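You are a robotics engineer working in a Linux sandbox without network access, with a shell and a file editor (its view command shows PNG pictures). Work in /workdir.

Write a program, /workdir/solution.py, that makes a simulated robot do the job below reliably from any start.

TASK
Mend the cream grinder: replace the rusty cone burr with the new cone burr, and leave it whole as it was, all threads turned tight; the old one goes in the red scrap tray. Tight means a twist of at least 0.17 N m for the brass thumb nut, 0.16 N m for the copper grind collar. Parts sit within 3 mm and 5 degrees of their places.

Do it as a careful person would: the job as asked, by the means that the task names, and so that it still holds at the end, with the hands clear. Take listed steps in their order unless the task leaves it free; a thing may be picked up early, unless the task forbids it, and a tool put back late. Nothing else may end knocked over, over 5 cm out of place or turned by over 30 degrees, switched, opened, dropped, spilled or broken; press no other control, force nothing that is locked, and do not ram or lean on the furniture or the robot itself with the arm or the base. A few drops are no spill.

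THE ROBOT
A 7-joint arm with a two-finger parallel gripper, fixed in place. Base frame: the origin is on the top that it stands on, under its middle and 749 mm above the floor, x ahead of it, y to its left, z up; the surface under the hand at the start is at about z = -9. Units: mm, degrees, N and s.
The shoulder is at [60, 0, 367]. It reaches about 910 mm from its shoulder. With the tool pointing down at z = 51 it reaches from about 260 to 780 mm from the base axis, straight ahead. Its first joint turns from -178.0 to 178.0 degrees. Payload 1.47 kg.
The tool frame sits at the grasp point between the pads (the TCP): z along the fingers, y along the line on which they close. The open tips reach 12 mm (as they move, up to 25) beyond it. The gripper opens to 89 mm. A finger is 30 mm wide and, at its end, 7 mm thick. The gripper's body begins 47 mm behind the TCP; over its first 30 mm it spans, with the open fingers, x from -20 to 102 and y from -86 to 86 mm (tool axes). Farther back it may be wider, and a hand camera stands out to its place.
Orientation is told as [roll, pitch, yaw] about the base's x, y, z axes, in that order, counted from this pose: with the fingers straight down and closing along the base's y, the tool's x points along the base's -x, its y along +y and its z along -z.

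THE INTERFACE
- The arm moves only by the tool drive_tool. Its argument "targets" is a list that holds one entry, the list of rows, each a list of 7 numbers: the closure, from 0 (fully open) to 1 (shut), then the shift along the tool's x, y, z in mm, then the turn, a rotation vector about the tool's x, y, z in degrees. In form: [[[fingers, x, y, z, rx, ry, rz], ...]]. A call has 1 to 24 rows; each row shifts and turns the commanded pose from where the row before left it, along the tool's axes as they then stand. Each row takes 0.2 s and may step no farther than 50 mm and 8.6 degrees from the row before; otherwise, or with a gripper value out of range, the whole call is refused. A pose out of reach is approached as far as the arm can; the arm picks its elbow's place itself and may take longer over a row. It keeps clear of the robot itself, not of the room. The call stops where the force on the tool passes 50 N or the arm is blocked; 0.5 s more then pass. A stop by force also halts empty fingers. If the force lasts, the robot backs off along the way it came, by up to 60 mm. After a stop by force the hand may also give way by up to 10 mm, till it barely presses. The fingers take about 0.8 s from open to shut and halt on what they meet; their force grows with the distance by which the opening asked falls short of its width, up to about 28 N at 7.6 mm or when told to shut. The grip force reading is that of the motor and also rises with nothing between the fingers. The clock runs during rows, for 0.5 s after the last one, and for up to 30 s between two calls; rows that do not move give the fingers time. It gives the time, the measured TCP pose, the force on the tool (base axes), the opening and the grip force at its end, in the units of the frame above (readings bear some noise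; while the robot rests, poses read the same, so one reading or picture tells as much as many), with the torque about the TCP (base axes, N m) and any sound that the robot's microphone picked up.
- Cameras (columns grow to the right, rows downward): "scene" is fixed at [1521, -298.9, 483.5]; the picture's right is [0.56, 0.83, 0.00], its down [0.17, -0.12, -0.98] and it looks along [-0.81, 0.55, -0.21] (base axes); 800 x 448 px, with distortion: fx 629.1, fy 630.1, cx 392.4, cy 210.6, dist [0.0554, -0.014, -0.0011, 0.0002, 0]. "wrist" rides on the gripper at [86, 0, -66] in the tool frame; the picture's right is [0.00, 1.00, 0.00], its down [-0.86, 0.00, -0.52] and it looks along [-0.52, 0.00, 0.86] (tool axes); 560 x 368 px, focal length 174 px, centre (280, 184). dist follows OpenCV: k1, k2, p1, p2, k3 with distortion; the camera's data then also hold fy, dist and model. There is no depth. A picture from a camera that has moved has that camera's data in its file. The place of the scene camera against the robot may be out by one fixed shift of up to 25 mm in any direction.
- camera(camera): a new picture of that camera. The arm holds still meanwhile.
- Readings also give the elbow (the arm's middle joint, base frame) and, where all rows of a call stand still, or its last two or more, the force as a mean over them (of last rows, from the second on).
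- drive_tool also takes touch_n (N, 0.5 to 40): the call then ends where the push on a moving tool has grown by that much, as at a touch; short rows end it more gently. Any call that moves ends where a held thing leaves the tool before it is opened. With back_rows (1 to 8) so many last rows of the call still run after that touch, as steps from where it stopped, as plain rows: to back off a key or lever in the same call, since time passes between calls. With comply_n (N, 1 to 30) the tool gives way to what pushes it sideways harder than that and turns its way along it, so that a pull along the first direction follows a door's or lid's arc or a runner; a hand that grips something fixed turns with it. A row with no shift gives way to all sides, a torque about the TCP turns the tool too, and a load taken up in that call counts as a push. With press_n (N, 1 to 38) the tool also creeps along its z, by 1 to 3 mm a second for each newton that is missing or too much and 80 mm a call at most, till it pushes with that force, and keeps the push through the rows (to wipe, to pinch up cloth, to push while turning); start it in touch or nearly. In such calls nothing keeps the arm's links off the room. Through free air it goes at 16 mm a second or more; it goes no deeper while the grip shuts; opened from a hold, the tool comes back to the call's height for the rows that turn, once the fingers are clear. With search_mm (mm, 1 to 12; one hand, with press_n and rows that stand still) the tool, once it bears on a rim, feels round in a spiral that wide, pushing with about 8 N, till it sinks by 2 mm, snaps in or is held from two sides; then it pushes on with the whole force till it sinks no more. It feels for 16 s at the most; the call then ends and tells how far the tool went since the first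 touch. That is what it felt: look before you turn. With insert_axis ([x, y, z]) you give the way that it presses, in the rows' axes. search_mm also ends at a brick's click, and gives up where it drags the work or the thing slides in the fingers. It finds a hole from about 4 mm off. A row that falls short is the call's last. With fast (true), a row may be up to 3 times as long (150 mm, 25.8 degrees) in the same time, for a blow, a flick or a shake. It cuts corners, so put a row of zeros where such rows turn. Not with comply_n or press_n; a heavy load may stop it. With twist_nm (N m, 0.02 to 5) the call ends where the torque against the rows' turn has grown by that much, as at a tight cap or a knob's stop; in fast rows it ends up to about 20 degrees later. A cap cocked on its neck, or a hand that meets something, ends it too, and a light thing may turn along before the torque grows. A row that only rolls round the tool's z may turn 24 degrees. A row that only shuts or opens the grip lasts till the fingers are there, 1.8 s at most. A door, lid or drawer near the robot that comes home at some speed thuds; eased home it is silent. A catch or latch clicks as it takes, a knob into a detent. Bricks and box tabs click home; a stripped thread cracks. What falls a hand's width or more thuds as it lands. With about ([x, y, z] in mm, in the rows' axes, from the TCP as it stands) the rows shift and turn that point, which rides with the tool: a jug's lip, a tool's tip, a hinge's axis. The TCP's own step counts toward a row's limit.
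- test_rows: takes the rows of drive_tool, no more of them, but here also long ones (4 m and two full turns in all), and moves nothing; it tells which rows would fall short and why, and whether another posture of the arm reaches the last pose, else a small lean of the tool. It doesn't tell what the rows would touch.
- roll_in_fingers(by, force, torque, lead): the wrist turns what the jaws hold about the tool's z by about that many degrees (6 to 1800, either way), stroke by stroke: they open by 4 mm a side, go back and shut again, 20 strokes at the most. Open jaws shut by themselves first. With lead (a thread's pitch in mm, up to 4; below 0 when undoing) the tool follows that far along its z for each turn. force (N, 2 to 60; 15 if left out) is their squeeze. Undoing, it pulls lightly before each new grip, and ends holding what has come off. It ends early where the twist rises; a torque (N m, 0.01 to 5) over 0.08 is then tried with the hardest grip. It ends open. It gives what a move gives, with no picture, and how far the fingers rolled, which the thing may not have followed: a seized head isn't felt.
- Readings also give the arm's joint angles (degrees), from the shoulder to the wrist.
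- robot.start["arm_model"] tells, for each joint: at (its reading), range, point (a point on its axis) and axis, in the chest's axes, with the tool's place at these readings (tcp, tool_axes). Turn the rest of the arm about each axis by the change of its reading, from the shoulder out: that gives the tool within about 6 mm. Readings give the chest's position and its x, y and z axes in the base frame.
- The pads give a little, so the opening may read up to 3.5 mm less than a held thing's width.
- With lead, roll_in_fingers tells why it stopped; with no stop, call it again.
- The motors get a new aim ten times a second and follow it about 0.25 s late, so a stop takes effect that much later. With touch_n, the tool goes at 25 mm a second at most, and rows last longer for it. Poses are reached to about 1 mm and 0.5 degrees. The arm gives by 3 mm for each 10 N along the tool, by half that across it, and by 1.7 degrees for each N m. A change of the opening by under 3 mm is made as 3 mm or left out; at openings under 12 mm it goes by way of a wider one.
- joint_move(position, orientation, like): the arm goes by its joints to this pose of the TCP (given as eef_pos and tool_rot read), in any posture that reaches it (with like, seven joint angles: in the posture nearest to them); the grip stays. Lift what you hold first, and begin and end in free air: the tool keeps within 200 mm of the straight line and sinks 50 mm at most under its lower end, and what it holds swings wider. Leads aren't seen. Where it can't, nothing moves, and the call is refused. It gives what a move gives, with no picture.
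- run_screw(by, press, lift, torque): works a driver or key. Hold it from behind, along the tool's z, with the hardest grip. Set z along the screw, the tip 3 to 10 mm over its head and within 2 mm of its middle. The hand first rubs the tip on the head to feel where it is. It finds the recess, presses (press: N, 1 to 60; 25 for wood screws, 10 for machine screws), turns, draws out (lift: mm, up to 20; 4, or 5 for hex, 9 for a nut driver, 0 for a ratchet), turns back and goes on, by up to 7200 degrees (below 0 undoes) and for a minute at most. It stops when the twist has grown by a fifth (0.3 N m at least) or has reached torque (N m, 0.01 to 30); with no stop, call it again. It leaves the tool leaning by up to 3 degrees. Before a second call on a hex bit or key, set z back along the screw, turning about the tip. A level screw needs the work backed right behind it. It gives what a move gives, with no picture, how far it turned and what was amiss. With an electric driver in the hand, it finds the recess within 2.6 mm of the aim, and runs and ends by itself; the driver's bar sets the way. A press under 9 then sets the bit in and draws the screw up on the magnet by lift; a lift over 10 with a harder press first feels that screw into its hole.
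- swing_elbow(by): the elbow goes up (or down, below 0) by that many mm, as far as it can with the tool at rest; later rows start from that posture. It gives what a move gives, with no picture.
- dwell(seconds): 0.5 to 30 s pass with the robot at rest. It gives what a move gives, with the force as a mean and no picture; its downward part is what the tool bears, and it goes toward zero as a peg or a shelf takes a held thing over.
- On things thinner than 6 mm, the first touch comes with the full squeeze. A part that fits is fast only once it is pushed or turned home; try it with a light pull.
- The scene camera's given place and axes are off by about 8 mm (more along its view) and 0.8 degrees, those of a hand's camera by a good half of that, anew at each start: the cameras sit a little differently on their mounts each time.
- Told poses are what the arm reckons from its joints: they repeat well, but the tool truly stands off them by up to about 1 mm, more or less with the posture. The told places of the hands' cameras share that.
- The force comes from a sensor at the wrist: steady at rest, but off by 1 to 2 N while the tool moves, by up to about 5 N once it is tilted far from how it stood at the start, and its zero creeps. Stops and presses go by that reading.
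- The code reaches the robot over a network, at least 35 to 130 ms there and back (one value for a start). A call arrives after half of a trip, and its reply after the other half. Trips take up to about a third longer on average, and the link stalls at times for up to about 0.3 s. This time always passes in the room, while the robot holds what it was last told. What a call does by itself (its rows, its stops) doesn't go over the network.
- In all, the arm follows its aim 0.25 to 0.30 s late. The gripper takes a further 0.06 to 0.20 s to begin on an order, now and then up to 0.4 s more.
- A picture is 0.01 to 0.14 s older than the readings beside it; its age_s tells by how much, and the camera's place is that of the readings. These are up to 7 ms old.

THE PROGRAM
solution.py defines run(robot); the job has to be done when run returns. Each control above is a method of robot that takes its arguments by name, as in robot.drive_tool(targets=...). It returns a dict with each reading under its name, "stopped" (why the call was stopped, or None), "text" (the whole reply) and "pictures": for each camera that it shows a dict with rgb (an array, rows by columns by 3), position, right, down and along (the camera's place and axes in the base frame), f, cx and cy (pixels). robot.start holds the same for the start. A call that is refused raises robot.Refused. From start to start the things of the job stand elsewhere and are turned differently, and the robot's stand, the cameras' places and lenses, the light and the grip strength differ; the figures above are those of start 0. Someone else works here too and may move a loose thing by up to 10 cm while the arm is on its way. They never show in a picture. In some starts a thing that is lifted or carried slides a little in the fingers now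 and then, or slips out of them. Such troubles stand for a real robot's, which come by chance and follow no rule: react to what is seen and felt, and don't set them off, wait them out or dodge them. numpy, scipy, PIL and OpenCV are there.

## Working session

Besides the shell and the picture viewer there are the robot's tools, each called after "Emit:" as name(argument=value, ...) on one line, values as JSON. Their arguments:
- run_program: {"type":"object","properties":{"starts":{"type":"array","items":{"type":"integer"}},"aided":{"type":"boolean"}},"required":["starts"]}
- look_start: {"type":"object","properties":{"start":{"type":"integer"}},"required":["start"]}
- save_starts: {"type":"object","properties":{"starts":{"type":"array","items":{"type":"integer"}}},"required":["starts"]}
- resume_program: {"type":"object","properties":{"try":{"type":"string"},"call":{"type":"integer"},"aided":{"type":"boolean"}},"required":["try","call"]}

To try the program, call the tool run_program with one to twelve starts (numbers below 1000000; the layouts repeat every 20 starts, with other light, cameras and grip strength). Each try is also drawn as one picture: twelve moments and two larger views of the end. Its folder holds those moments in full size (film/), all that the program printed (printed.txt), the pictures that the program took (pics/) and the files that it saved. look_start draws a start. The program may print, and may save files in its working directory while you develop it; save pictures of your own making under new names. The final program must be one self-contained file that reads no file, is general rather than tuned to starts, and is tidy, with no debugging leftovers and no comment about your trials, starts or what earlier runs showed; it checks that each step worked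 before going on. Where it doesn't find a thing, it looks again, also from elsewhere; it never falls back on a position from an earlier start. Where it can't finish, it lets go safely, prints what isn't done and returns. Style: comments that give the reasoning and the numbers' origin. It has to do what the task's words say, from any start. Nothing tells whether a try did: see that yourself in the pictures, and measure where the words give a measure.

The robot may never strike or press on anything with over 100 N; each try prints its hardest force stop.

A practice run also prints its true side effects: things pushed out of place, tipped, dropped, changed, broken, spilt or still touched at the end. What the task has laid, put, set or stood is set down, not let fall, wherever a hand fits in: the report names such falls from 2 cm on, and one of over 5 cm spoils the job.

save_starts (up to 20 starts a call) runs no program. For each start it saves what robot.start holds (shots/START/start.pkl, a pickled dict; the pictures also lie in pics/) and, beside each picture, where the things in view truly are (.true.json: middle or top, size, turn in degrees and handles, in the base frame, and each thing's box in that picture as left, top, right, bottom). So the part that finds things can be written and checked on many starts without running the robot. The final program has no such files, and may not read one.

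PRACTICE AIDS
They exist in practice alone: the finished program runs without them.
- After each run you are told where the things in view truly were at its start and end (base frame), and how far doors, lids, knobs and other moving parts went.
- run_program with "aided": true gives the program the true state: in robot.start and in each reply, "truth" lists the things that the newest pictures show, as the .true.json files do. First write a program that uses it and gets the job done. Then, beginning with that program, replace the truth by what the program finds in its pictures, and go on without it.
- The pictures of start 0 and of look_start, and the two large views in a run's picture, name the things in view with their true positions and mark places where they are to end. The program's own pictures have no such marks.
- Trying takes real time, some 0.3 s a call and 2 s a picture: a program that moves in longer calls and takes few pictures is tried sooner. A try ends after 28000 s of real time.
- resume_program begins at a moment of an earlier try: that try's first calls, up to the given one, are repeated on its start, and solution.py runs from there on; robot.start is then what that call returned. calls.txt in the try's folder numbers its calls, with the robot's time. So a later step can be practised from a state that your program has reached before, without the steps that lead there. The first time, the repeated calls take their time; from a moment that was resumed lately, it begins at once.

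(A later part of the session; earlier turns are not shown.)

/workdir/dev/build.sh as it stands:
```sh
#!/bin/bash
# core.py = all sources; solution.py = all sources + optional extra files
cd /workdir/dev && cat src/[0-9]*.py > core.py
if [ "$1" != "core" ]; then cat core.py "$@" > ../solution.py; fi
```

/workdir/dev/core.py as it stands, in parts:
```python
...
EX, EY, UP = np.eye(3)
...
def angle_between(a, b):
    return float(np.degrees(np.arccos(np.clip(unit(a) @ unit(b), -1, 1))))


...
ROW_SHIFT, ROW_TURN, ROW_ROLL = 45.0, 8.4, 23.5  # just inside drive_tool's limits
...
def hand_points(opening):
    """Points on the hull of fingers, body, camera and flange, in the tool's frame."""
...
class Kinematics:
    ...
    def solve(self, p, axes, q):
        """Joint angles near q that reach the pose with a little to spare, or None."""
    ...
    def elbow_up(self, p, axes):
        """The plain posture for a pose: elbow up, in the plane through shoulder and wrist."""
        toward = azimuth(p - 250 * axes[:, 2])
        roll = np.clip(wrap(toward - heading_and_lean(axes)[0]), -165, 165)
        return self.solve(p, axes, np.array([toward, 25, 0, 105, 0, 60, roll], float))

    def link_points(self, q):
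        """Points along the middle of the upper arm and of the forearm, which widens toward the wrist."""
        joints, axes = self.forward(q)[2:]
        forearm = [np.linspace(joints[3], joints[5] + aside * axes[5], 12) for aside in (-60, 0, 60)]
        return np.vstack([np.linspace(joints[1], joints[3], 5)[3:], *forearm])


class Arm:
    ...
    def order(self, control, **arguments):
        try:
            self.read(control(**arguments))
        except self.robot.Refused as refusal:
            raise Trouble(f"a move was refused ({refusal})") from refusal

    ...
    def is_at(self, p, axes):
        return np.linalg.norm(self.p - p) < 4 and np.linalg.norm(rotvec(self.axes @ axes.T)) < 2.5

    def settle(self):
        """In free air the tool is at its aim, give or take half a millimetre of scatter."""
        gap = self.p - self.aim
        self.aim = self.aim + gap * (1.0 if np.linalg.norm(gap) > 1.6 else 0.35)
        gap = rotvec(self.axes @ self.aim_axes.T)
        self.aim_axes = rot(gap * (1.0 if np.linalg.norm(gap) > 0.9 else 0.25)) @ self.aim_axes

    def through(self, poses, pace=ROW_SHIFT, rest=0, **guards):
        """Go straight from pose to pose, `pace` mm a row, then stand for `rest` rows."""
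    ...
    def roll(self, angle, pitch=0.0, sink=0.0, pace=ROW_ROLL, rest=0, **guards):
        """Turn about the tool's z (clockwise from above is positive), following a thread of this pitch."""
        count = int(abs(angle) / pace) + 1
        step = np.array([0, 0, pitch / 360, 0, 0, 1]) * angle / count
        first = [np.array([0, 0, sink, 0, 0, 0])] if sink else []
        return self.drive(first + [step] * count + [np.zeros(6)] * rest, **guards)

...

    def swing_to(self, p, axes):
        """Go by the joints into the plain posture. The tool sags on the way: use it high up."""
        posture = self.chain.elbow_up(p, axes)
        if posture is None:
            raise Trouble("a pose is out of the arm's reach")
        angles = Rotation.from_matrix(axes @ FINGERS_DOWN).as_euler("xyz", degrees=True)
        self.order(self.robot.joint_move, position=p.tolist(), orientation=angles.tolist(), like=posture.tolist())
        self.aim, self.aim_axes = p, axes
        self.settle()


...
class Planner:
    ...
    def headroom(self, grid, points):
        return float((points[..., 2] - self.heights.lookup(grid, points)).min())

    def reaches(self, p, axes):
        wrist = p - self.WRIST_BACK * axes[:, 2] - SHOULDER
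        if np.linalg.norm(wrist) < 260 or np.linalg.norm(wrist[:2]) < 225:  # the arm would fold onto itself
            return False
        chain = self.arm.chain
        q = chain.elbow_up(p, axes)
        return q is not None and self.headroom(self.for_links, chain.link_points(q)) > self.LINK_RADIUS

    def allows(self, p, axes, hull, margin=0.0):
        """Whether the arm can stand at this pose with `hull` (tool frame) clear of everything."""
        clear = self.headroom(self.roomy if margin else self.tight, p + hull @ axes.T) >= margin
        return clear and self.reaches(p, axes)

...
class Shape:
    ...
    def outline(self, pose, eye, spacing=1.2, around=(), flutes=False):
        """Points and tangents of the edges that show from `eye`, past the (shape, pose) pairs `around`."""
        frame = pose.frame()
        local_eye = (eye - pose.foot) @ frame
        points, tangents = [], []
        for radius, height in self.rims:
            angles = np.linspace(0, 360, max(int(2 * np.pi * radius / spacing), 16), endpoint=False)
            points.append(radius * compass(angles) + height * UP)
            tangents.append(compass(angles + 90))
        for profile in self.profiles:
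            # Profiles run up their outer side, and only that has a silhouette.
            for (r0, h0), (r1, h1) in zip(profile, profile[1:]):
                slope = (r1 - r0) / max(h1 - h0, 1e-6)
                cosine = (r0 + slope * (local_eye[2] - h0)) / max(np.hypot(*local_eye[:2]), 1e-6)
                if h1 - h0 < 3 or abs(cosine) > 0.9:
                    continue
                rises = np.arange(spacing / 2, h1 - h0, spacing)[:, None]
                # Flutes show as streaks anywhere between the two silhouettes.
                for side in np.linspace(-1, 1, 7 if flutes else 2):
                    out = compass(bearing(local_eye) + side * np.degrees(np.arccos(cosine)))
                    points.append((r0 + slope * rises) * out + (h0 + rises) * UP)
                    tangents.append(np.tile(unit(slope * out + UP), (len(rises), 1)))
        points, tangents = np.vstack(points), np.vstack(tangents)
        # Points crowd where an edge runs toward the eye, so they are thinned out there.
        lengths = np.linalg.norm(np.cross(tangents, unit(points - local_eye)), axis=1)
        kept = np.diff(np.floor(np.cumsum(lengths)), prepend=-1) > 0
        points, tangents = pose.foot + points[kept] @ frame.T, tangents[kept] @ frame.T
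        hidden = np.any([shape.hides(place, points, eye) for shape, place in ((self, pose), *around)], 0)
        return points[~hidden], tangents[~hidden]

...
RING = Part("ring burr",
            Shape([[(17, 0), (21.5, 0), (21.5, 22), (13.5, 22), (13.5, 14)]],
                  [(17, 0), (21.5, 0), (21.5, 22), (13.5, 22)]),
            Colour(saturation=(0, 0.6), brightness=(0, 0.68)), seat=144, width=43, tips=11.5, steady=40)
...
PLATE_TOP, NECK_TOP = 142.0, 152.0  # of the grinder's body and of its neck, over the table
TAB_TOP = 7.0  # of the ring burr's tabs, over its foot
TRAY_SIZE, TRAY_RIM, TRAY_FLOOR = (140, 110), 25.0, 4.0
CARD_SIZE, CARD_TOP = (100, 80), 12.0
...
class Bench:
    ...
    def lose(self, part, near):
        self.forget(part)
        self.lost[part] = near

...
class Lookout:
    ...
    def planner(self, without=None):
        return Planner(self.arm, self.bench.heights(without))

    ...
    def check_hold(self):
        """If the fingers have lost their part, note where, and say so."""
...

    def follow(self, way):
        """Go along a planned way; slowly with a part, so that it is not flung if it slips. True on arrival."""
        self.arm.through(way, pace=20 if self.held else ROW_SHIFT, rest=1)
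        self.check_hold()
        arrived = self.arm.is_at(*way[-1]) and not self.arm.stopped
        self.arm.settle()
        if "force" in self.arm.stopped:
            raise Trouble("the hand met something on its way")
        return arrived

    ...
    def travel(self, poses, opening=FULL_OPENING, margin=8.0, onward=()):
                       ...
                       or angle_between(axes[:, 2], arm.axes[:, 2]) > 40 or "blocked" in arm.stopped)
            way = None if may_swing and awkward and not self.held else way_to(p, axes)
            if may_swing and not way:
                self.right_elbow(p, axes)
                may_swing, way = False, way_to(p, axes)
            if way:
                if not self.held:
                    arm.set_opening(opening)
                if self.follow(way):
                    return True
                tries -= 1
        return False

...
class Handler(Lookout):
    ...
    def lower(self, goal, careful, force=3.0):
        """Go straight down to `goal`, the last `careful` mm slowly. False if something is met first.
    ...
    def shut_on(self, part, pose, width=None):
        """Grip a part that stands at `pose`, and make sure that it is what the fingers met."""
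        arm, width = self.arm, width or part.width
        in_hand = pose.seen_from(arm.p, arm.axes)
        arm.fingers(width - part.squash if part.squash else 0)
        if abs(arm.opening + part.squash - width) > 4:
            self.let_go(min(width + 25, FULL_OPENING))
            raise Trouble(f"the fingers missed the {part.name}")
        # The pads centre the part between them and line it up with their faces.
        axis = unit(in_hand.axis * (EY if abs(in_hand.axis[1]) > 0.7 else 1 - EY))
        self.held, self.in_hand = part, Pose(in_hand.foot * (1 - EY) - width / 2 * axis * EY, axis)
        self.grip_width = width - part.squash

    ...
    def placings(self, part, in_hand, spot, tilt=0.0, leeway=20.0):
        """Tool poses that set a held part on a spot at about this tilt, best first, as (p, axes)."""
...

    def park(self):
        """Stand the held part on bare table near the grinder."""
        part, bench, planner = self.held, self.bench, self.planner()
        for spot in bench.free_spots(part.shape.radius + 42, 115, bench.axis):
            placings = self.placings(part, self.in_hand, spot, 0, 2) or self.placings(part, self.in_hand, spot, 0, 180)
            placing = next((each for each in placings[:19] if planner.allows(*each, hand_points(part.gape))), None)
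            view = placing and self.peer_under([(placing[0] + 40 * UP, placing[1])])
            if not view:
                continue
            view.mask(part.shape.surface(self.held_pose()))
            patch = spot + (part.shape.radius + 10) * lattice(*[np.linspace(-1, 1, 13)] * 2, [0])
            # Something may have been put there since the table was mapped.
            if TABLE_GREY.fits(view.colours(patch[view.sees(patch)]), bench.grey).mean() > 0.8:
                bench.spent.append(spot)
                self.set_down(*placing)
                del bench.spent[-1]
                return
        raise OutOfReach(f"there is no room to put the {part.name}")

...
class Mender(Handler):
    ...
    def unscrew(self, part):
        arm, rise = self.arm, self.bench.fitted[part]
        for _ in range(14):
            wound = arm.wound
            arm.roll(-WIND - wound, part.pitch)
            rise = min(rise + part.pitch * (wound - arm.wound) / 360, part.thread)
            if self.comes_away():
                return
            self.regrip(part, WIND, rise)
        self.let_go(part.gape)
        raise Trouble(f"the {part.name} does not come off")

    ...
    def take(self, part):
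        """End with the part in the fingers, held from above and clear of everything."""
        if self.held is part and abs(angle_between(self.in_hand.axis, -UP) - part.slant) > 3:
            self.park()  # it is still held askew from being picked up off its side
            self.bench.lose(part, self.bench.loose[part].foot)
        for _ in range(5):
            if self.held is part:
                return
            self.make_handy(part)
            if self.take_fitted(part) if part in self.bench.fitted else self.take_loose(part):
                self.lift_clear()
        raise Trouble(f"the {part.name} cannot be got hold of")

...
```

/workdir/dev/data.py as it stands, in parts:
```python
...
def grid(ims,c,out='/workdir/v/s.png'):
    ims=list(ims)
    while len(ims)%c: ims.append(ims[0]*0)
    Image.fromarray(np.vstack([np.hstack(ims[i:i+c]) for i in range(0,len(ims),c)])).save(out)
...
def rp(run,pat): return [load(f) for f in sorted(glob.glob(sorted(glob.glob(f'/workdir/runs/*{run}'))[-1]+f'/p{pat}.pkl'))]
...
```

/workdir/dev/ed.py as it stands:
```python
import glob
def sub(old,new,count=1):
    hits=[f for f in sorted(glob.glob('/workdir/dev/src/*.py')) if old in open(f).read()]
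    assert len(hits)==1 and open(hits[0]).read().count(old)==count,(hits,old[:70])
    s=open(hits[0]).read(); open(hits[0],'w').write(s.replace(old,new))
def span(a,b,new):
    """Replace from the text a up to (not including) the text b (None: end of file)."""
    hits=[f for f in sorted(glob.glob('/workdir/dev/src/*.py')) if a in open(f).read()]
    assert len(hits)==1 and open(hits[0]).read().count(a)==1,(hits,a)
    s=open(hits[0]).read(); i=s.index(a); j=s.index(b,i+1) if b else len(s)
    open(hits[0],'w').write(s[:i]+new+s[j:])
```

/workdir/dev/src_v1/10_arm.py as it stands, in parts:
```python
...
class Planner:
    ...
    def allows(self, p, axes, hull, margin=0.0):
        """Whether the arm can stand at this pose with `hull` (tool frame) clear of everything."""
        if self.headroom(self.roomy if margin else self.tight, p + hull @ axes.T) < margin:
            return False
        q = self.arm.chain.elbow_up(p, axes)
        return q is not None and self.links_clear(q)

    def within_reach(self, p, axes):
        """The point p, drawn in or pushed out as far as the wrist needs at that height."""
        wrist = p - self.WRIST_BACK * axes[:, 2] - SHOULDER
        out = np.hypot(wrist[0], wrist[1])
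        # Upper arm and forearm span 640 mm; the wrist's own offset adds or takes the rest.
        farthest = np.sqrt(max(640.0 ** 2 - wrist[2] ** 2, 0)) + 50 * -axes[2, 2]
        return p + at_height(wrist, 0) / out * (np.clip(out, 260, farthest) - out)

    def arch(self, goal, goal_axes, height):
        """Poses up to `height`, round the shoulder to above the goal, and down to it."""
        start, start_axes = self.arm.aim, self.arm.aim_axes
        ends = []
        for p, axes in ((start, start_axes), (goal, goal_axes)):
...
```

```bash
cd /workdir/dev; cp -r src src_v7; python3 - <<'E'
from ed import *
# 1. elbow
sub('''    def swing_to(self, p, axes):
''','''    def raise_elbow(self):
        """Bring the elbow as high as it will go, with the tool at rest. True if nothing stopped it."""
        self.order(self.robot.swing_elbow, by=400)
        return not self.stopped

    def swing_to(self, p, axes):
''')
sub('''        chain = self.arm.chain
        q = chain.elbow_up(p, axes)
        return q is not None and self.headroom(self.for_links, chain.link_points(q)) > self.LINK_RADIUS
''','''        q = self.arm.chain.elbow_up(p, axes)
        return q is not None and self.links_clear(q)

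    def links_clear(self, q):
        return self.headroom(self.for_links, self.arm.chain.link_points(q)) > self.LINK_RADIUS

    def first_brush(self, poses):
        """The index of the first of these poses at which the wandering elbow brings a link near something, if any."""
        q = self.arm.q
        for index, (p, axes) in enumerate(poses):
            q = self.arm.chain.solve(p, axes, q)
            if q is None or not self.links_clear(q):
                return None if q is None else index
        return None
''')
sub('''    def follow(self, way):
        """Go along a planned way; slowly with a part, so that it is not flung if it slips. True on arrival."""
        self.arm.through(way, pace=20 if self.held else ROW_SHIFT, rest=1)
        self.check_hold()
        arrived = self.arm.is_at(*way[-1]) and not self.arm.stopped
        self.arm.settle()
        if "force" in self.arm.stopped:
''','''    def follow(self, way, brush=None):
        """Go along a planned way, raising the elbow before the pose with the index `brush`. True on arrival."""
        arm, pace = self.arm, 20 if self.held else ROW_SHIFT  # slowly with a part, lest it be flung if it slips
        if brush is None or arm.through(way[:brush], pace) and arm.raise_elbow():
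            arm.through(way[brush:], pace, rest=1)
        self.check_hold()
        arrived = arm.is_at(*way[-1]) and not arm.stopped
        arm.settle()
        if "force" in arm.stopped:
''')
sub('''                if self.follow(way):
                    return True
''','''                if self.follow(way, planner.first_brush([*way, *onward])):
                    return True
''')
# 2. park
sub('''            placings = self.placings(part, self.in_hand, spot, 0, 2) or self.placings(part, self.in_hand, spot, 0, 180)
            placing = next((each for each in placings[:19] if planner.allows(*each, hand_points(part.gape))), None)
''','''            placings = self.placings(part, self.in_hand, spot, 0, 180 if self.holds_askew() else 2)
            placing = next((each for each in placings if planner.allows(*each, hand_points(part.gape))), None)
''')
sub('''    def park(self):
''','''    def holds_askew(self):
        """Whether the part in the fingers was picked up off its side."""
        return abs(angle_between(self.in_hand.axis, -UP) - self.held.slant) > 3

    def park(self):
''')
sub('''        if self.held is part and abs(angle_between(self.in_hand.axis, -UP) - part.slant) > 3:
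            self.park()  # it is still held askew from being picked up off its side
''','''        if self.held is part and self.holds_askew():
            self.park()
''')
# 3. unscrew
sub('''        arm, rise = self.arm, self.bench.fitted[part]
        for _ in range(14):
''','''        arm, rise = self.arm, self.bench.fitted[part]
        if rise > 1:  # a part that has dropped onto its thread binds until it has been turned in a little
            arm.roll(23, part.pitch, pace=12, twist_nm=0.08)
        for _ in range(14):
''')
# 4. shift
sub('''                continue
            if not self.lower(p, 6) and self.arm.p[2] > p[2] + 3:
''','''                continue
            self.bench.lose(part, pose.foot)  # if the fingers miss it, it has to be looked for again
            if not self.lower(p, 6) and self.arm.p[2] > p[2] + 3:
''')
# 5. tabs
sub('''        if abs(arm.opening + part.squash - width) > 4:
''','''        if not -4 < arm.opening + part.squash - width < 4 + 2 * TAB_OUT * (part is RING):
''')
sub('''TAB_TOP = 7.0  # of the ring burr's tabs, over its foot
''','''TAB_TOP, TAB_OUT = 7.0, 4.5  # how far the ring burr's tabs reach over its foot, and out from its side
''')
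E
./build.sh trace.py; awk 'length>120' core.py; python3 -c "import core"
```

```text
(no output)
```

Emit:
run_program(starts=[80,99,85,86,87,89,90,93,95,96,97,98], aided=true)

```text
start 80: the program ran to its end; ended at 843 s after 412 calls; force stops 0; side effects: none; picture: runs/059_start80/film.png
truly, at the start (base frame, mm): cream grinder middle [425.0, 297.0, 81.0], turned 13.0 degrees; new cone burr middle [512.0, 444.0, 3.0], turned -77.0 degrees; dosing hopper middle [421.0, 316.0, 181.0], turned 13.0 degrees; bellows middle [421.0, 316.0, 217.0], turned 13.0 degrees; bellows lid middle [421.0, 316.0, 245.0], turned 13.0 degrees; copper grind collar middle [421.0, 316.0, 151.0], turned 13.0 degrees
truly, at the end (base frame, mm): cream grinder middle [425.0, 297.0, 81.0], turned 13.0 degrees; dosing hopper middle [422.0, 315.0, 181.0], turned 14.0 degrees; bellows middle [422.0, 315.0, 217.0], turned 14.0 degrees; bellows lid middle [422.0, 315.0, 245.0], turned 14.0 degrees; copper grind collar middle [421.0, 316.0, 151.0], turned 60.0 degrees; rusty cone burr middle [134.0, 395.0, 9.0], turned 57.0 degrees; red scrap tray top [134.0, 395.0, -6.0], turned 29.0 degrees
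Trying again: the new cone burr slipped out of the fingers.
The grinder is mended.

start 99: the program ran to its end; ended at 1051 s after 510 calls; force stops 0; side effects: none; picture: runs/059_start99/film.png
truly, at the start (base frame, mm): cream grinder middle [412.0, 292.0, 82.0], turned 43.0 degrees; new cone burr middle [550.0, 528.0, 3.0], turned -141.0 degrees; dosing hopper middle [399.0, 306.0, 182.0], turned 43.0 degrees; bellows middle [399.0, 306.0, 217.0], turned 43.0 degrees; bellows lid middle [399.0, 306.0, 246.0], turned 43.0 degrees; copper grind collar middle [399.0, 306.0, 151.0], turned 43.0 degrees; red scrap tray top [198.0, 463.0, -5.0], turned 17.0 degrees
truly, at the end (base frame, mm): cream grinder middle [412.0, 292.0, 82.0], turned 43.0 degrees; dosing hopper middle [400.0, 306.0, 182.0], turned 43.0 degrees; bellows middle [400.0, 306.0, 217.0], turned 43.0 degrees; bellows lid middle [400.0, 306.0, 246.0], turned 43.0 degrees; copper grind collar middle [399.0, 306.0, 151.0], turned 72.0 degrees; rusty cone burr middle [197.0, 462.0, 10.0], turned 75.0 degrees; red scrap tray top [198.0, 463.0, -5.0], turned 17.0 degrees
Trying again: the new cone burr will not stand up.
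The grinder is mended.

start 85: the program ran to its end; ended at 832 s after 417 calls; force stops 0; side effects: none; picture: runs/059_start85/film.png
truly, at the start (base frame, mm): cream grinder middle [382.0, 213.0, 86.0], turned -103.0 degrees; new cone burr middle [249.0, 64.0, 22.0], turned 178.0 degrees; dosing hopper middle [400.0, 209.0, 186.0], turned -103.0 degrees; bellows middle [400.0, 209.0, 221.0], turned -103.0 degrees; bellows lid middle [400.0, 209.0, 250.0], turned -103.0 degrees; copper grind collar middle [400.0, 209.0, 155.0], turned -103.0 degrees; red scrap tray top [650.0, 99.0, -1.0], turned 154.0 degrees
truly, at the end (base frame, mm): cream grinder middle [382.0, 213.0, 86.0], turned -103.0 degrees; dosing hopper middle [401.0, 209.0, 186.0], turned -102.0 degrees; bellows middle [401.0, 209.0, 221.0], turned -102.0 degrees; bellows lid middle [401.0, 209.0, 250.0], turned -103.0 degrees; copper grind collar middle [400.0, 209.0, 155.0], turned -139.0 degrees; rusty cone burr middle [650.0, 99.0, 14.0], turned -124.0 degrees; red scrap tray top [650.0, 99.0, -1.0], turned 154.0 degrees
Trying again: the copper grind collar slipped out of the fingers.
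The grinder is mended.

start 86: the program ran to its end; ended at 784 s after 383 calls; force stops 0; side effects: none; picture: runs/059_start86/film.png
truly, at the start (base frame, mm): cream grinder middle [219.0, 420.0, 84.0], turned -144.0 degrees; new cone burr middle [231.0, 113.0, 20.0], turned 130.0 degrees; dosing hopper middle [231.0, 404.0, 184.0], turned -144.0 degrees; bellows middle [231.0, 404.0, 219.0], turned -144.0 degrees; bellows lid middle [231.0, 404.0, 248.0], turned -144.0 degrees; copper grind collar middle [231.0, 404.0, 153.0], turned -144.0 degrees; red scrap tray top [439.0, 524.0, -3.0], turned -128.0 degrees
truly, at the end (base frame, mm): cream grinder middle [219.0, 420.0, 84.0], turned -144.0 degrees; dosing hopper middle [230.0, 405.0, 184.0], turned -143.0 degrees; bellows middle [230.0, 404.0, 219.0], turned -142.0 degrees; bellows lid middle [230.0, 404.0, 248.0], turned -141.0 degrees; copper grind collar middle [231.0, 404.0, 153.0], turned -101.0 degrees; rusty cone burr middle [438.0, 521.0, 12.0], turned -156.0 degrees; red scrap tray top [439.0, 524.0, -3.0], turned -128.0 degrees
The grinder is mended.

start 87: the program ran to its end; ended at 813 s after 385 calls; force stops 0; side effects: none; picture: runs/059_start87/film.png
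truly, at the start (base frame, mm): cream grinder middle [561.0, 200.0, 86.0], turned -42.0 degrees; new cone burr middle [802.0, 180.0, 22.0], turned -147.0 degrees; dosing hopper middle [574.0, 214.0, 185.0], turned -42.0 degrees; bellows middle [574.0, 214.0, 221.0], turned -42.0 degrees; bellows lid middle [574.0, 214.0, 249.0], turned -42.0 degrees; copper grind collar middle [574.0, 214.0, 155.0], turned -42.0 degrees; red scrap tray top [340.0, 355.0, -1.0], turned 1.0 degrees
truly, at the end (base frame, mm): cream grinder middle [561.0, 200.0, 86.0], turned -42.0 degrees; dosing hopper middle [574.0, 213.0, 185.0], turned -43.0 degrees; bellows middle [575.0, 213.0, 221.0], turned -43.0 degrees; bellows lid middle [575.0, 213.0, 249.0], turned -43.0 degrees; copper grind collar middle [574.0, 214.0, 155.0], turned 3.0 degrees; rusty cone burr middle [341.0, 356.0, 14.0], turned -15.0 degrees; red scrap tray top [340.0, 355.0, -1.0], turned 1.0 degrees; spare part card middle [767.0, 219.0, 7.0], turned -12.0 degrees
The grinder is mended.

start 89: the program ran to its end; ended at 815 s after 395 calls; force stops 0; side effects: none; picture: runs/059_start89/film.png
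truly, at the start (base frame, mm): cream grinder middle [512.0, 208.0, 87.0], turned -25.0 degrees; new cone burr middle [736.0, 237.0, 23.0], turned 73.0 degrees; dosing hopper middle [521.0, 225.0, 187.0], turned -25.0 degrees; bellows middle [521.0, 225.0, 223.0], turned -25.0 degrees; bellows lid middle [521.0, 225.0, 251.0], turned -25.0 degrees; copper grind collar middle [521.0, 225.0, 157.0], turned -25.0 degrees; red scrap tray top [328.0, 311.0, 0.0], turned -2.0 degrees
truly, at the end (base frame, mm): cream grinder middle [512.0, 208.0, 87.0], turned -25.0 degrees; dosing hopper middle [521.0, 226.0, 187.0], turned -26.0 degrees; bellows middle [521.0, 226.0, 223.0], turned -26.0 degrees; bellows lid middle [521.0, 226.0, 251.0], turned -26.0 degrees; copper grind collar middle [521.0, 225.0, 157.0], turned 23.0 degrees; rusty cone burr middle [327.0, 313.0, 15.0], turned -2.0 degrees; red scrap tray top [328.0, 311.0, 0.0], turned -2.0 degrees; red scrap tray middle [328.0, 311.0, 9.0], turned -2.0 degrees
The grinder is mended.

start 90: the program ran to its end; ended at 871 s after 414 calls; force stops 0; side effects: none; picture: runs/059_start90/film.png
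truly, at the start (base frame, mm): cream grinder middle [465.0, 227.0, 89.0], turned -38.0 degrees; new cone burr middle [741.0, 162.0, 10.0], turned 13.0 degrees; dosing hopper middle [477.0, 242.0, 189.0], turned -38.0 degrees; bellows middle [477.0, 242.0, 224.0], turned -38.0 degrees; bellows lid middle [477.0, 242.0, 253.0], turned -38.0 degrees; copper grind collar middle [477.0, 242.0, 158.0], turned -38.0 degrees; red scrap tray top [278.0, 260.0, 2.0], turned -23.0 degrees
truly, at the end (base frame, mm): cream grinder middle [465.0, 227.0, 89.0], turned -38.0 degrees; dosing hopper middle [477.0, 243.0, 189.0], turned -38.0 degrees; bellows middle [477.0, 242.0, 224.0], turned -38.0 degrees; bellows lid middle [477.0, 243.0, 253.0], turned -38.0 degrees; copper grind collar middle [477.0, 242.0, 158.0], turned 9.0 degrees; rusty cone burr middle [279.0, 261.0, 17.0], turned -17.0 degrees; red scrap tray top [278.0, 260.0, 2.0], turned -23.0 degrees; red scrap tray middle [278.0, 260.0, 11.0], turned -23.0 degrees
The grinder is mended.

start 93: the program ran to its end; ended at 741 s after 377 calls; force stops 0; side effects: none; picture: runs/059_start93/film.png
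truly, at the start (base frame, mm): cream grinder middle [168.0, 487.0, 86.0], turned -53.0 degrees; new cone burr middle [298.0, 311.0, 22.0], turned -125.0 degrees; dosing hopper middle [183.0, 498.0, 185.0], turned -53.0 degrees; bellows middle [183.0, 498.0, 221.0], turned -53.0 degrees; bellows lid middle [183.0, 498.0, 249.0], turned -53.0 degrees; copper grind collar middle [183.0, 498.0, 155.0], turned -53.0 degrees; red scrap tray top [8.0, 681.0, -1.0], turned -40.0 degrees
truly, at the end (base frame, mm): cream grinder middle [168.0, 486.0, 86.0], turned -53.0 degrees; dosing hopper middle [183.0, 498.0, 185.0], turned -54.0 degrees; bellows middle [183.0, 498.0, 221.0], turned -54.0 degrees; bellows lid middle [183.0, 498.0, 249.0], turned -54.0 degrees; copper grind collar middle [183.0, 498.0, 155.0], turned 22.0 degrees; rusty cone burr middle [7.0, 682.0, 14.0], turned -35.0 degrees; red scrap tray top [8.0, 681.0, -1.0], turned -40.0 degrees; red t-shirt middle [381.0, 628.0, 16.0], its own corners (two of the hem, then the upper outer ends) [[351.0, 582.0, -2.0], [382.0, 635.0, -4.0], [442.0, 592.0, -4.0], [284.0, 703.0, -4.0]], the middle of its top edge [402.0, 682.0, -4.0], 22% lying open
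The grinder is mended.

start 95: the program ran to its end; ended at 183 s after 126 calls; force stops 0; side effects: none; picture: runs/059_start95/film.png
truly, at the start (base frame, mm): cream grinder middle [491.0, -229.0, 89.0], turned -38.0 degrees; new cone burr middle [734.0, -258.0, 25.0], turned -71.0 degrees; dosing hopper middle [503.0, -214.0, 189.0], turned -38.0 degrees; bellows middle [503.0, -214.0, 225.0], turned -38.0 degrees; bellows lid middle [503.0, -214.0, 253.0], turned -38.0 degrees; copper grind collar middle [503.0, -214.0, 158.0], turned -38.0 degrees; red scrap tray top [362.0, 113.0, 2.0], turned -82.0 degrees
truly, at the end (base frame, mm): cream grinder middle [491.0, -229.0, 89.0], turned -38.0 degrees; new cone burr middle [734.0, -258.0, 25.0], turned -71.0 degrees; dosing hopper middle [503.0, -214.0, 189.0], turned -38.0 degrees; bellows middle [503.0, -214.0, 225.0], turned -38.0 degrees; bellows lid middle [503.0, -214.0, 253.0], turned -38.0 degrees; copper grind collar middle [503.0, -214.0, 158.0], turned -38.0 degrees; red scrap tray top [362.0, 113.0, 2.0], turned -82.0 degrees
Trying again: the grinder is nowhere to be seen.
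Trying again: the grinder is nowhere to be seen.
Trying again: the grinder is nowhere to be seen.
Giving up: the grinder is nowhere to be seen.
Not done: find the grinder and the scrap tray; find the new cone burr; take off the hopper with its bellows and lid; take off the copper grind collar; take off the ring burr; take off the brass thumb nut; put the rusty cone burr in the scrap tray; fit the new cone burr; fit the brass thumb nut; fit the ring burr; fit the copper grind collar; fit the hopper with its bellows and lid; see that the rusty cone burr is still in the tray.

start 96: the program ran to its end; ended at 820 s after 388 calls; force stops 0; side effects: none; picture: runs/059_start96/film.png
truly, at the start (base frame, mm): cream grinder middle [213.0, 432.0, 87.0], turned -97.0 degrees; new cone burr middle [307.0, 267.0, 23.0], turned 39.0 degrees; dosing hopper middle [232.0, 430.0, 187.0], turned -97.0 degrees; bellows middle [232.0, 430.0, 222.0], turned -97.0 degrees; bellows lid middle [232.0, 430.0, 251.0], turned -97.0 degrees; copper grind collar middle [232.0, 430.0, 156.0], turned -97.0 degrees; red scrap tray top [179.0, 718.0, 0.0], turned -89.0 degrees
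truly, at the end (base frame, mm): cream grinder middle [213.0, 432.0, 87.0], turned -97.0 degrees; dosing hopper middle [232.0, 430.0, 187.0], turned -96.0 degrees; bellows middle [232.0, 430.0, 222.0], turned -96.0 degrees; bellows lid middle [232.0, 430.0, 251.0], turned -96.0 degrees; copper grind collar middle [232.0, 430.0, 156.0], turned -46.0 degrees; rusty cone burr middle [180.0, 719.0, 15.0], turned -77.0 degrees; red scrap tray top [179.0, 718.0, 0.0], turned -89.0 degrees; spare part card middle [289.0, 248.0, 8.0], turned -72.0 degrees
truly, parts that move: brown cake box inner wall turns from 90 (shut) to 0 (open) degrees: 0 at the start, 0 to 0 on the way, 0 at the end; brown cake box wall top turns from 90 (shut) to 0 (open) degrees: -0 at the start, -0 to -0 on the way, -0 at the end; brown cake box front wall turns from 90 (shut) to 0 (open) degrees: -0 at the start, -0 to -0 on the way, -0 at the end; brown cake box right front ear turns from 90 (shut) to 0 (open) degrees: -0 at the start, -0 to -0 on the way, -0 at the end; brown cake box right side turns from 90 (shut) to 0 (open) degrees: 0 at the start, 0 to 0 on the way, 0 at the end; brown cake box back wall turns from 90 (shut) to 0 (open) degrees: -0 at the start, -0 to -0 on the way, -0 at the end; brown cake box lid turns from 90 (shut) to 0 (open) degrees: 0 at the start, 0 to 0 on the way, 0 at the end; brown cake box lid flap turns from 90 (shut) to 0 (open) degrees: 0 at the start, 0 to 0 on the way, 0 at the end
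Trying again: the new cone burr slipped out of the fingers.
The grinder is mended.

start 97: the program ran to its end; ended at 853 s after 406 calls; force stops 0; side effects: none; picture: runs/059_start97/film.png
truly, at the start (base frame, mm): cream grinder middle [508.0, -201.0, 84.0], turned -102.0 degrees; new cone burr middle [692.0, -400.0, 20.0], turned -71.0 degrees; dosing hopper middle [527.0, -205.0, 184.0], turned -102.0 degrees; bellows middle [527.0, -205.0, 219.0], turned -102.0 degrees; bellows lid middle [527.0, -205.0, 248.0], turned -102.0 degrees; copper grind collar middle [527.0, -205.0, 153.0], turned -102.0 degrees; red scrap tray top [483.0, 38.0, -3.0], turned -76.0 degrees
truly, at the end (base frame, mm): cream grinder middle [508.0, -201.0, 84.0], turned -102.0 degrees; dosing hopper middle [528.0, -205.0, 184.0], turned -101.0 degrees; bellows middle [528.0, -205.0, 219.0], turned -101.0 degrees; bellows lid middle [528.0, -205.0, 248.0], turned -101.0 degrees; copper grind collar middle [527.0, -205.0, 153.0], turned -57.0 degrees; rusty cone burr middle [484.0, 39.0, 12.0], turned -72.0 degrees; red scrap tray top [483.0, 38.0, -3.0], turned -76.0 degrees
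truly, parts that move: brown cake box front wall turns from 90 (shut) to 0 (open) degrees: -0 at the start, -0 to -0 on the way, -0 at the end; brown cake box inner wall turns from 90 (shut) to 0 (open) degrees: 0 at the start, 0 to 0 on the way, 0 at the end; brown cake box right front ear turns from 90 (shut) to 0 (open) degrees: -0 at the start, -0 to -0 on the way, -0 at the end
Trying again: the brass thumb nut slipped out of the fingers.
The grinder is mended.

start 98: the program ran to its end; ended at 773 s after 384 calls; force stops 0; side effects: none; picture: runs/059_start98/film.png
truly, at the start (base frame, mm): cream grinder middle [433.0, -281.0, 89.0], turned -44.0 degrees; new cone burr middle [685.0, -333.0, 25.0], turned -142.0 degrees; dosing hopper middle [446.0, -267.0, 189.0], turned -44.0 degrees; bellows middle [446.0, -267.0, 224.0], turned -44.0 degrees; bellows lid middle [446.0, -267.0, 253.0], turned -44.0 degrees; copper grind collar middle [446.0, -267.0, 158.0], turned -44.0 degrees; red scrap tray top [433.0, 20.0, 2.0], turned -26.0 degrees
truly, at the end (base frame, mm): cream grinder middle [432.0, -281.0, 89.0], turned -44.0 degrees; dosing hopper middle [446.0, -267.0, 189.0], turned -44.0 degrees; bellows middle [446.0, -267.0, 224.0], turned -44.0 degrees; bellows lid middle [446.0, -267.0, 253.0], turned -44.0 degrees; copper grind collar middle [446.0, -267.0, 158.0], turned 4.0 degrees; rusty cone burr middle [431.0, 21.0, 17.0], turned -7.0 degrees; red scrap tray top [433.0, 20.0, 2.0], turned -26.0 degrees
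The grinder is mended.
```

```bash
cd /workdir/runs; sed -n 1,32p 059_start95/log.txt | cut -c1-170; cd ../dev; python3 - <<'E'
from data import *
Ps=rp('059_start95','*')[:6]
grid([P['rgb'] for P in Ps],3)
E
```

```text
>survey
 >find_grinder
  =spot_lid -> (0.28, P([494.2 -317.0 234.5] t5.8@23)) 
  >turn_overhead [289.7 -351.6 367.0]
   #1 t2 1r d[0.0 0.0 0.0] rz0 | [289.5 -351.1 394.4] H(-177.0 l0.1,0.1) F [-0.1 0.0 0.1] T0.00 o88.9    
   #2 pic 1 turn_overhead
   #3 t4 7r d[0.0 0.0 0.0] rz-120 | [289.8 -351.4 394.8] H(-56.8 l-0.1,0.2) F [0.0 0.0 0.2] T0.00 o88.9    
   #4 pic 2 turn_overhead
   #5 t6 7r d[0.0 0.0 0.0] rz-120 | [289.6 -351.6 394.8] H(63.3 l-0.1,-0.2) F [0.0 -0.1 0.1] T0.00 o88.9    
   #6 pic 3 turn_overhead
  =spot_lid -> (0.33, P([634.1 438.3 235.2] t6.2@-138)) 2s
  >turn_overhead [454.7 143.6 367.0]
   #7 t10 1r d[0.0 0.0 0.0] rz0 | [454.5 145.0 394.8] H(140.2 l-0.4,-0.0) F [0.0 -0.1 0.0] T0.00 o88.9    
   #8 pic 4 turn_overhead
   #9 t12 7r d[0.0 0.0 0.0] rz120 | [454.6 143.7 394.4] H(19.9 l-0.2,-0.1) F [0.2 -0.4 -0.4] T0.00 o88.9    
   #10 pic 5 turn_overhead
   #11 t14 7r d[0.0 0.0 0.0] rz120 | [454.8 143.9 395.2] H(-100.0 l0.0,0.1) F [-0.1 -0.2 0.2] T0.00 o88.9    
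   #12 pic 6 turn_overhead
  =spot_lid -> (0.53, P([502.8 -212.7 235.6] t0.9@-66)) 2s
  >turn_overhead [502.8 -212.7 235.6]
   #13 t18 1r d[0.0 0.0 0.0] rz0 | [502.4 -214.7 394.9] H(-145.7 l0.1,0.2) F [-0.1 0.2 0.2] T0.00 o88.9    
   #14 pic 7 turn_overhead
   #15 t20 7r d[0.0 0.0 0.0] rz-120 | [502.2 -213.1 394.5] H(-25.7 l-0.1,-0.0) F [0.0 -0.1 0.2] T0.00 o88.9    
   #16 pic 8 turn_overhead
   #17 t22 7r d[0.0 0.0 0.0] rz-120 | [502.6 -212.8 394.4] H(94.3 l0.2,-0.2) F [0.0 0.0 0.1] T0.00 o88.9    
   #18 pic 9 turn_overhead
  =spot_lid -> (0.32, P([502.3 -212.2 235.9] t9.9@-23)) 
  >turn_overhead [330.0 -321.7 367.0]
   #19 t25 1r d[0.0 0.0 0.0] rz0 | [329.6 -321.6 395.2] H(69.8 l-0.0,-0.3) F [0.0 0.1 -0.1] T0.00 o88.9    
   #20 pic 10 turn_overhead
   #21 t27 7r d[0.0 0.0 0.0] rz120 | [329.7 -322.0 395.0] H(-50.3 l0.0,0.1) F [-0.2 -0.1 0.3] T0.00 o88.9    
   #22 pic 11 turn_overhead
```

View /workdir/v/s.png

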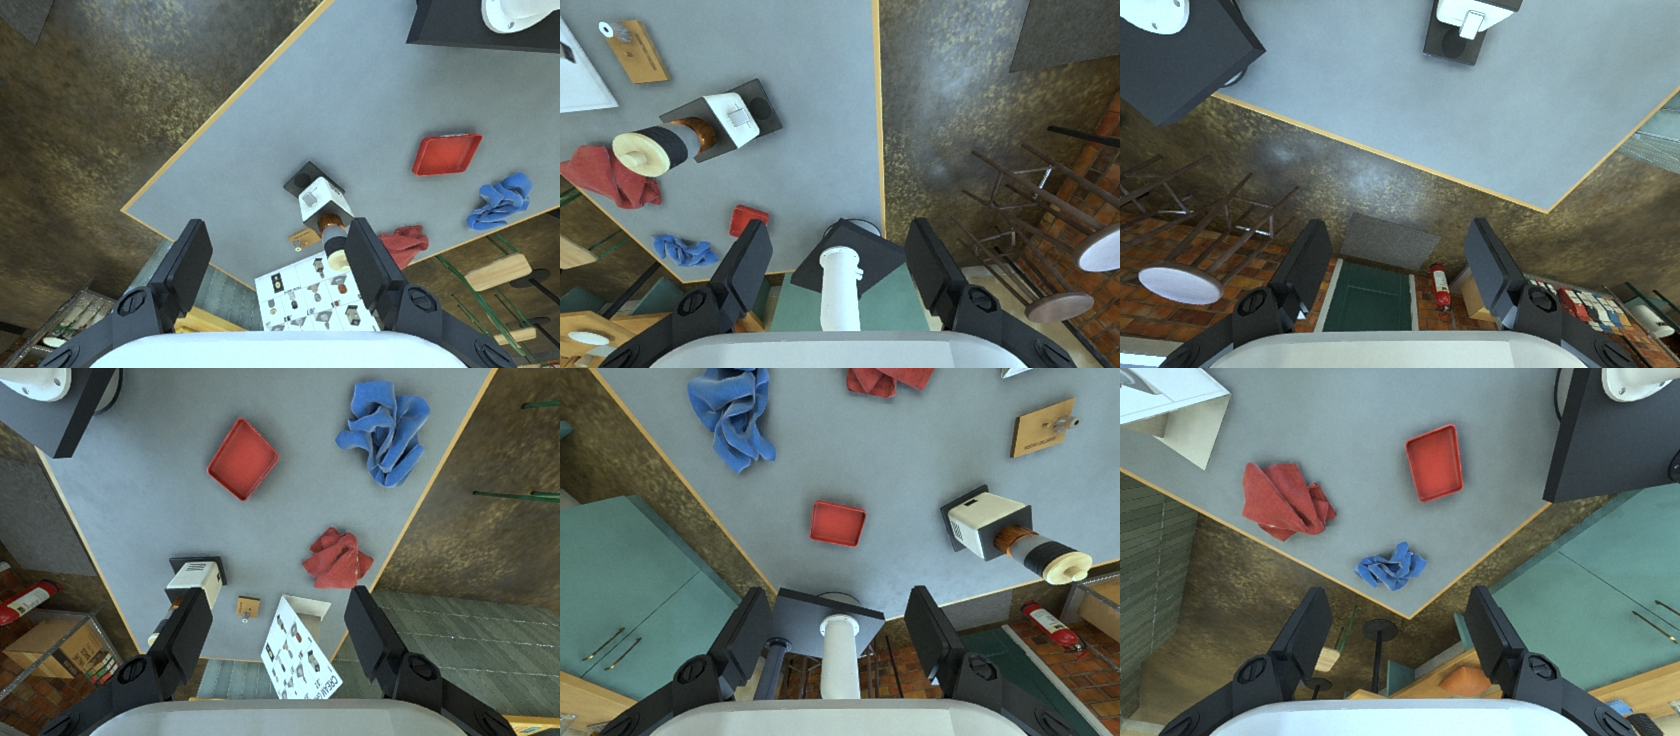

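```bash
cd /workdir/runs; grep -n '!!\|>shift\|=shut_on\|>set_down\|=resting' 059_start99/log.txt | head -50 | cut -c1-150; grep -c 'by=400' 059_*/log.txt
```

```text
40:   =resting_places new -> ((0.32, P([559.2 518.0 5.0] t102.1@137)), (0.31, P([558.7 517.4 4.8] t101.8@134)), (0.30, P([559.7 517.5 4.3] t99.5@137))
48:    =resting_places new -> ((0.47, P([559.0 517.0 6.1] t102.2@132)), (0.46, P([559.3 517.4 5.8] t101.7@135)), (0.45, P([559.1 517.1 6.0] t102.0@134
49:  >shift new
54:   =shut_on P([8.4 -0.0 19.5] t105.0@0) None 28.10
56:   >set_down [324.2 566.5 27.3] H(-70.9 l23.6,8.2)
74:    =resting_places new -> ((0.33, P([327.6 569.3 5.4] t99.9@-73)), (0.23, P([338.8 533.5 5.4] t97.3@110)), (0.22, P([330.5 568.8 5.6] t100.2@-91))
76:  >shift new
81:   =shut_on P([30.4 0.0 16.7] t84.9@-180) None 28.30
83:   >set_down [312.0 556.8 20.5] H(-10.9 l-0.9,-4.9)
96:    =resting_places new -> ((0.36, P([344.6 551.5 5.0] t98.3@171)), (0.23, P([343.0 546.6 4.1] t96.6@158)), (0.21, P([341.0 547.1 5.7] t95.6@179)),
98:  >shift new
104:   =shut_on P([30.6 0.0 16.9] t84.8@-180) None 27.50
106:   >set_down [344.0 546.1 20.5] H(154.1 l2.2,4.5)
119:    =resting_places new -> ((0.38, P([313.3 561.7 5.8] t101.3@-28)), (0.38, P([312.9 561.1 6.3] t102.2@-26)), (0.25, P([311.3 556.1 4.2] t97.8@-30
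121:  >shift new
127:   =shut_on P([31.0 0.0 17.4] t84.9@-180) None 27.80
129:   >set_down [295.4 556.1 23.1] H(-9.4 l0.0,-0.0)
142:    =resting_places new -> ((0.33, P([325.8 551.6 5.0] t98.9@173)), (0.24, P([323.2 547.7 5.3] t97.5@179)), (0.20, P([324.5 546.2 3.7] t95.5@158))
144:  >shift new
150:   =shut_on P([31.2 0.0 16.8] t84.9@180) None 27.90
152:   >set_down [344.0 546.1 20.5] H(154.1 l2.2,4.5)
165:    =resting_places new -> ((0.39, P([315.2 562.5 2.1] t94.8@-30)), (0.30, P([313.5 561.4 4.3] t101.0@-18)), (0.22, P([310.9 551.2 5.5] t100.0@-18
167:  >shift new
172:   =shut_on P([-29.5 -0.0 19.5] t90.2@0) None 28.10
174:   >set_down [308.3 550.5 34.4] H(20.1 l20.6,-56.3)
190:    =resting_places new -> ((0.66, P([301.6 548.3 -9.3] t0.5@-33)), (0.65, P([301.6 548.4 -9.3] t0.6@-59)), (0.65, P([301.7 548.7 -9.3] t1.1@-85))
191: !!make_handy Trouble('the new cone burr will not stand up')
201:   =resting_places new -> ((0.75, P([301.7 548.7 -9.0] t1.1@-84)), (0.34, P([269.3 632.1 5.5] t96.4@128)), (0.31, P([340.5 698.3 19.0] t102.2@-19)
209:    =resting_places new -> ((0.62, P([301.9 548.3 -9.6] t0.8@-143)), (0.61, P([299.7 547.6 -9.6] t3.8@15)), (0.58, P([301.1 550.8 -9.3] t5.1@-79))
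225:  =shut_on P([-12.2 0.0 36.4] t130.1@0) None 27.40
233:  >set_down [364.0 117.1 23.6] H(124.5 l41.2,28.3)
254:  =shut_on P([-0.0 -0.0 33.9] t179.9@180) None 27.80
263:   =shut_on P([0.1 -0.0 34.0] t179.9@180) None 27.90
271:   =shut_on P([0.5 -0.0 34.0] t179.9@180) None 27.60
279:   =shut_on P([0.0 -0.0 33.7] t179.8@180) None 27.60
289:  >set_down [346.7 475.6 24.6] H(58.9 l0.0,-0.0)
308:  =shut_on P([-0.2 0.0 35.6] t179.8@180) None 27.70
314:  >set_down [574.9 283.6 26.5] H(28.9 l0.0,-0.0)
332:  =shut_on P([-0.3 -0.0 26.6] t179.8@0) None 27.70
341:   =shut_on P([-0.0 -0.0 27.2] t179.9@0) None 27.90
349:   =shut_on P([0.4 -0.0 27.5] t179.7@0) None 28.00
357:   =shut_on P([0.1 -0.0 27.2] t180.0@0) None 28.50
365:   =shut_on P([0.1 -0.0 27.3] t179.9@0) None 28.10
373:   =shut_on P([0.6 -0.0 26.9] t180.0@0) None 28.10
381:   =shut_on P([0.1 -0.0 27.0] t179.9@180) None 27.80
389:   =shut_on P([0.2 -0.0 27.2] t179.8@0) None 27.50
399:  >set_down [562.5 361.4 18.0] H(35.7 l0.0,-0.0)
419:  =shut_on P([-0.8 -0.0 43.7] t180.0@0) None 27.90
425: >set_down [197.6 461.7 38.5] H(73.4 l0.0,-0.0)
438:  =resting_places rusty -> ((0.81, P([197.3 461.5 -5.3] t0.4@53)), (0.28, P([200.8 474.0 10.1] t99.2@-92)), (0.23, P([209.0 457.8 9.9] t98.1@158))
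059_start80/log.txt:0
059_start85/log.txt:0
059_start86/log.txt:0
059_start87/log.txt:0
059_start89/log.txt:0
059_start90/log.txt:0
059_start93/log.txt:0
059_start95/log.txt:0
059_start96/log.txt:1
059_start97/log.txt:0
059_start98/log.txt:0
059_start99/log.txt:0
```

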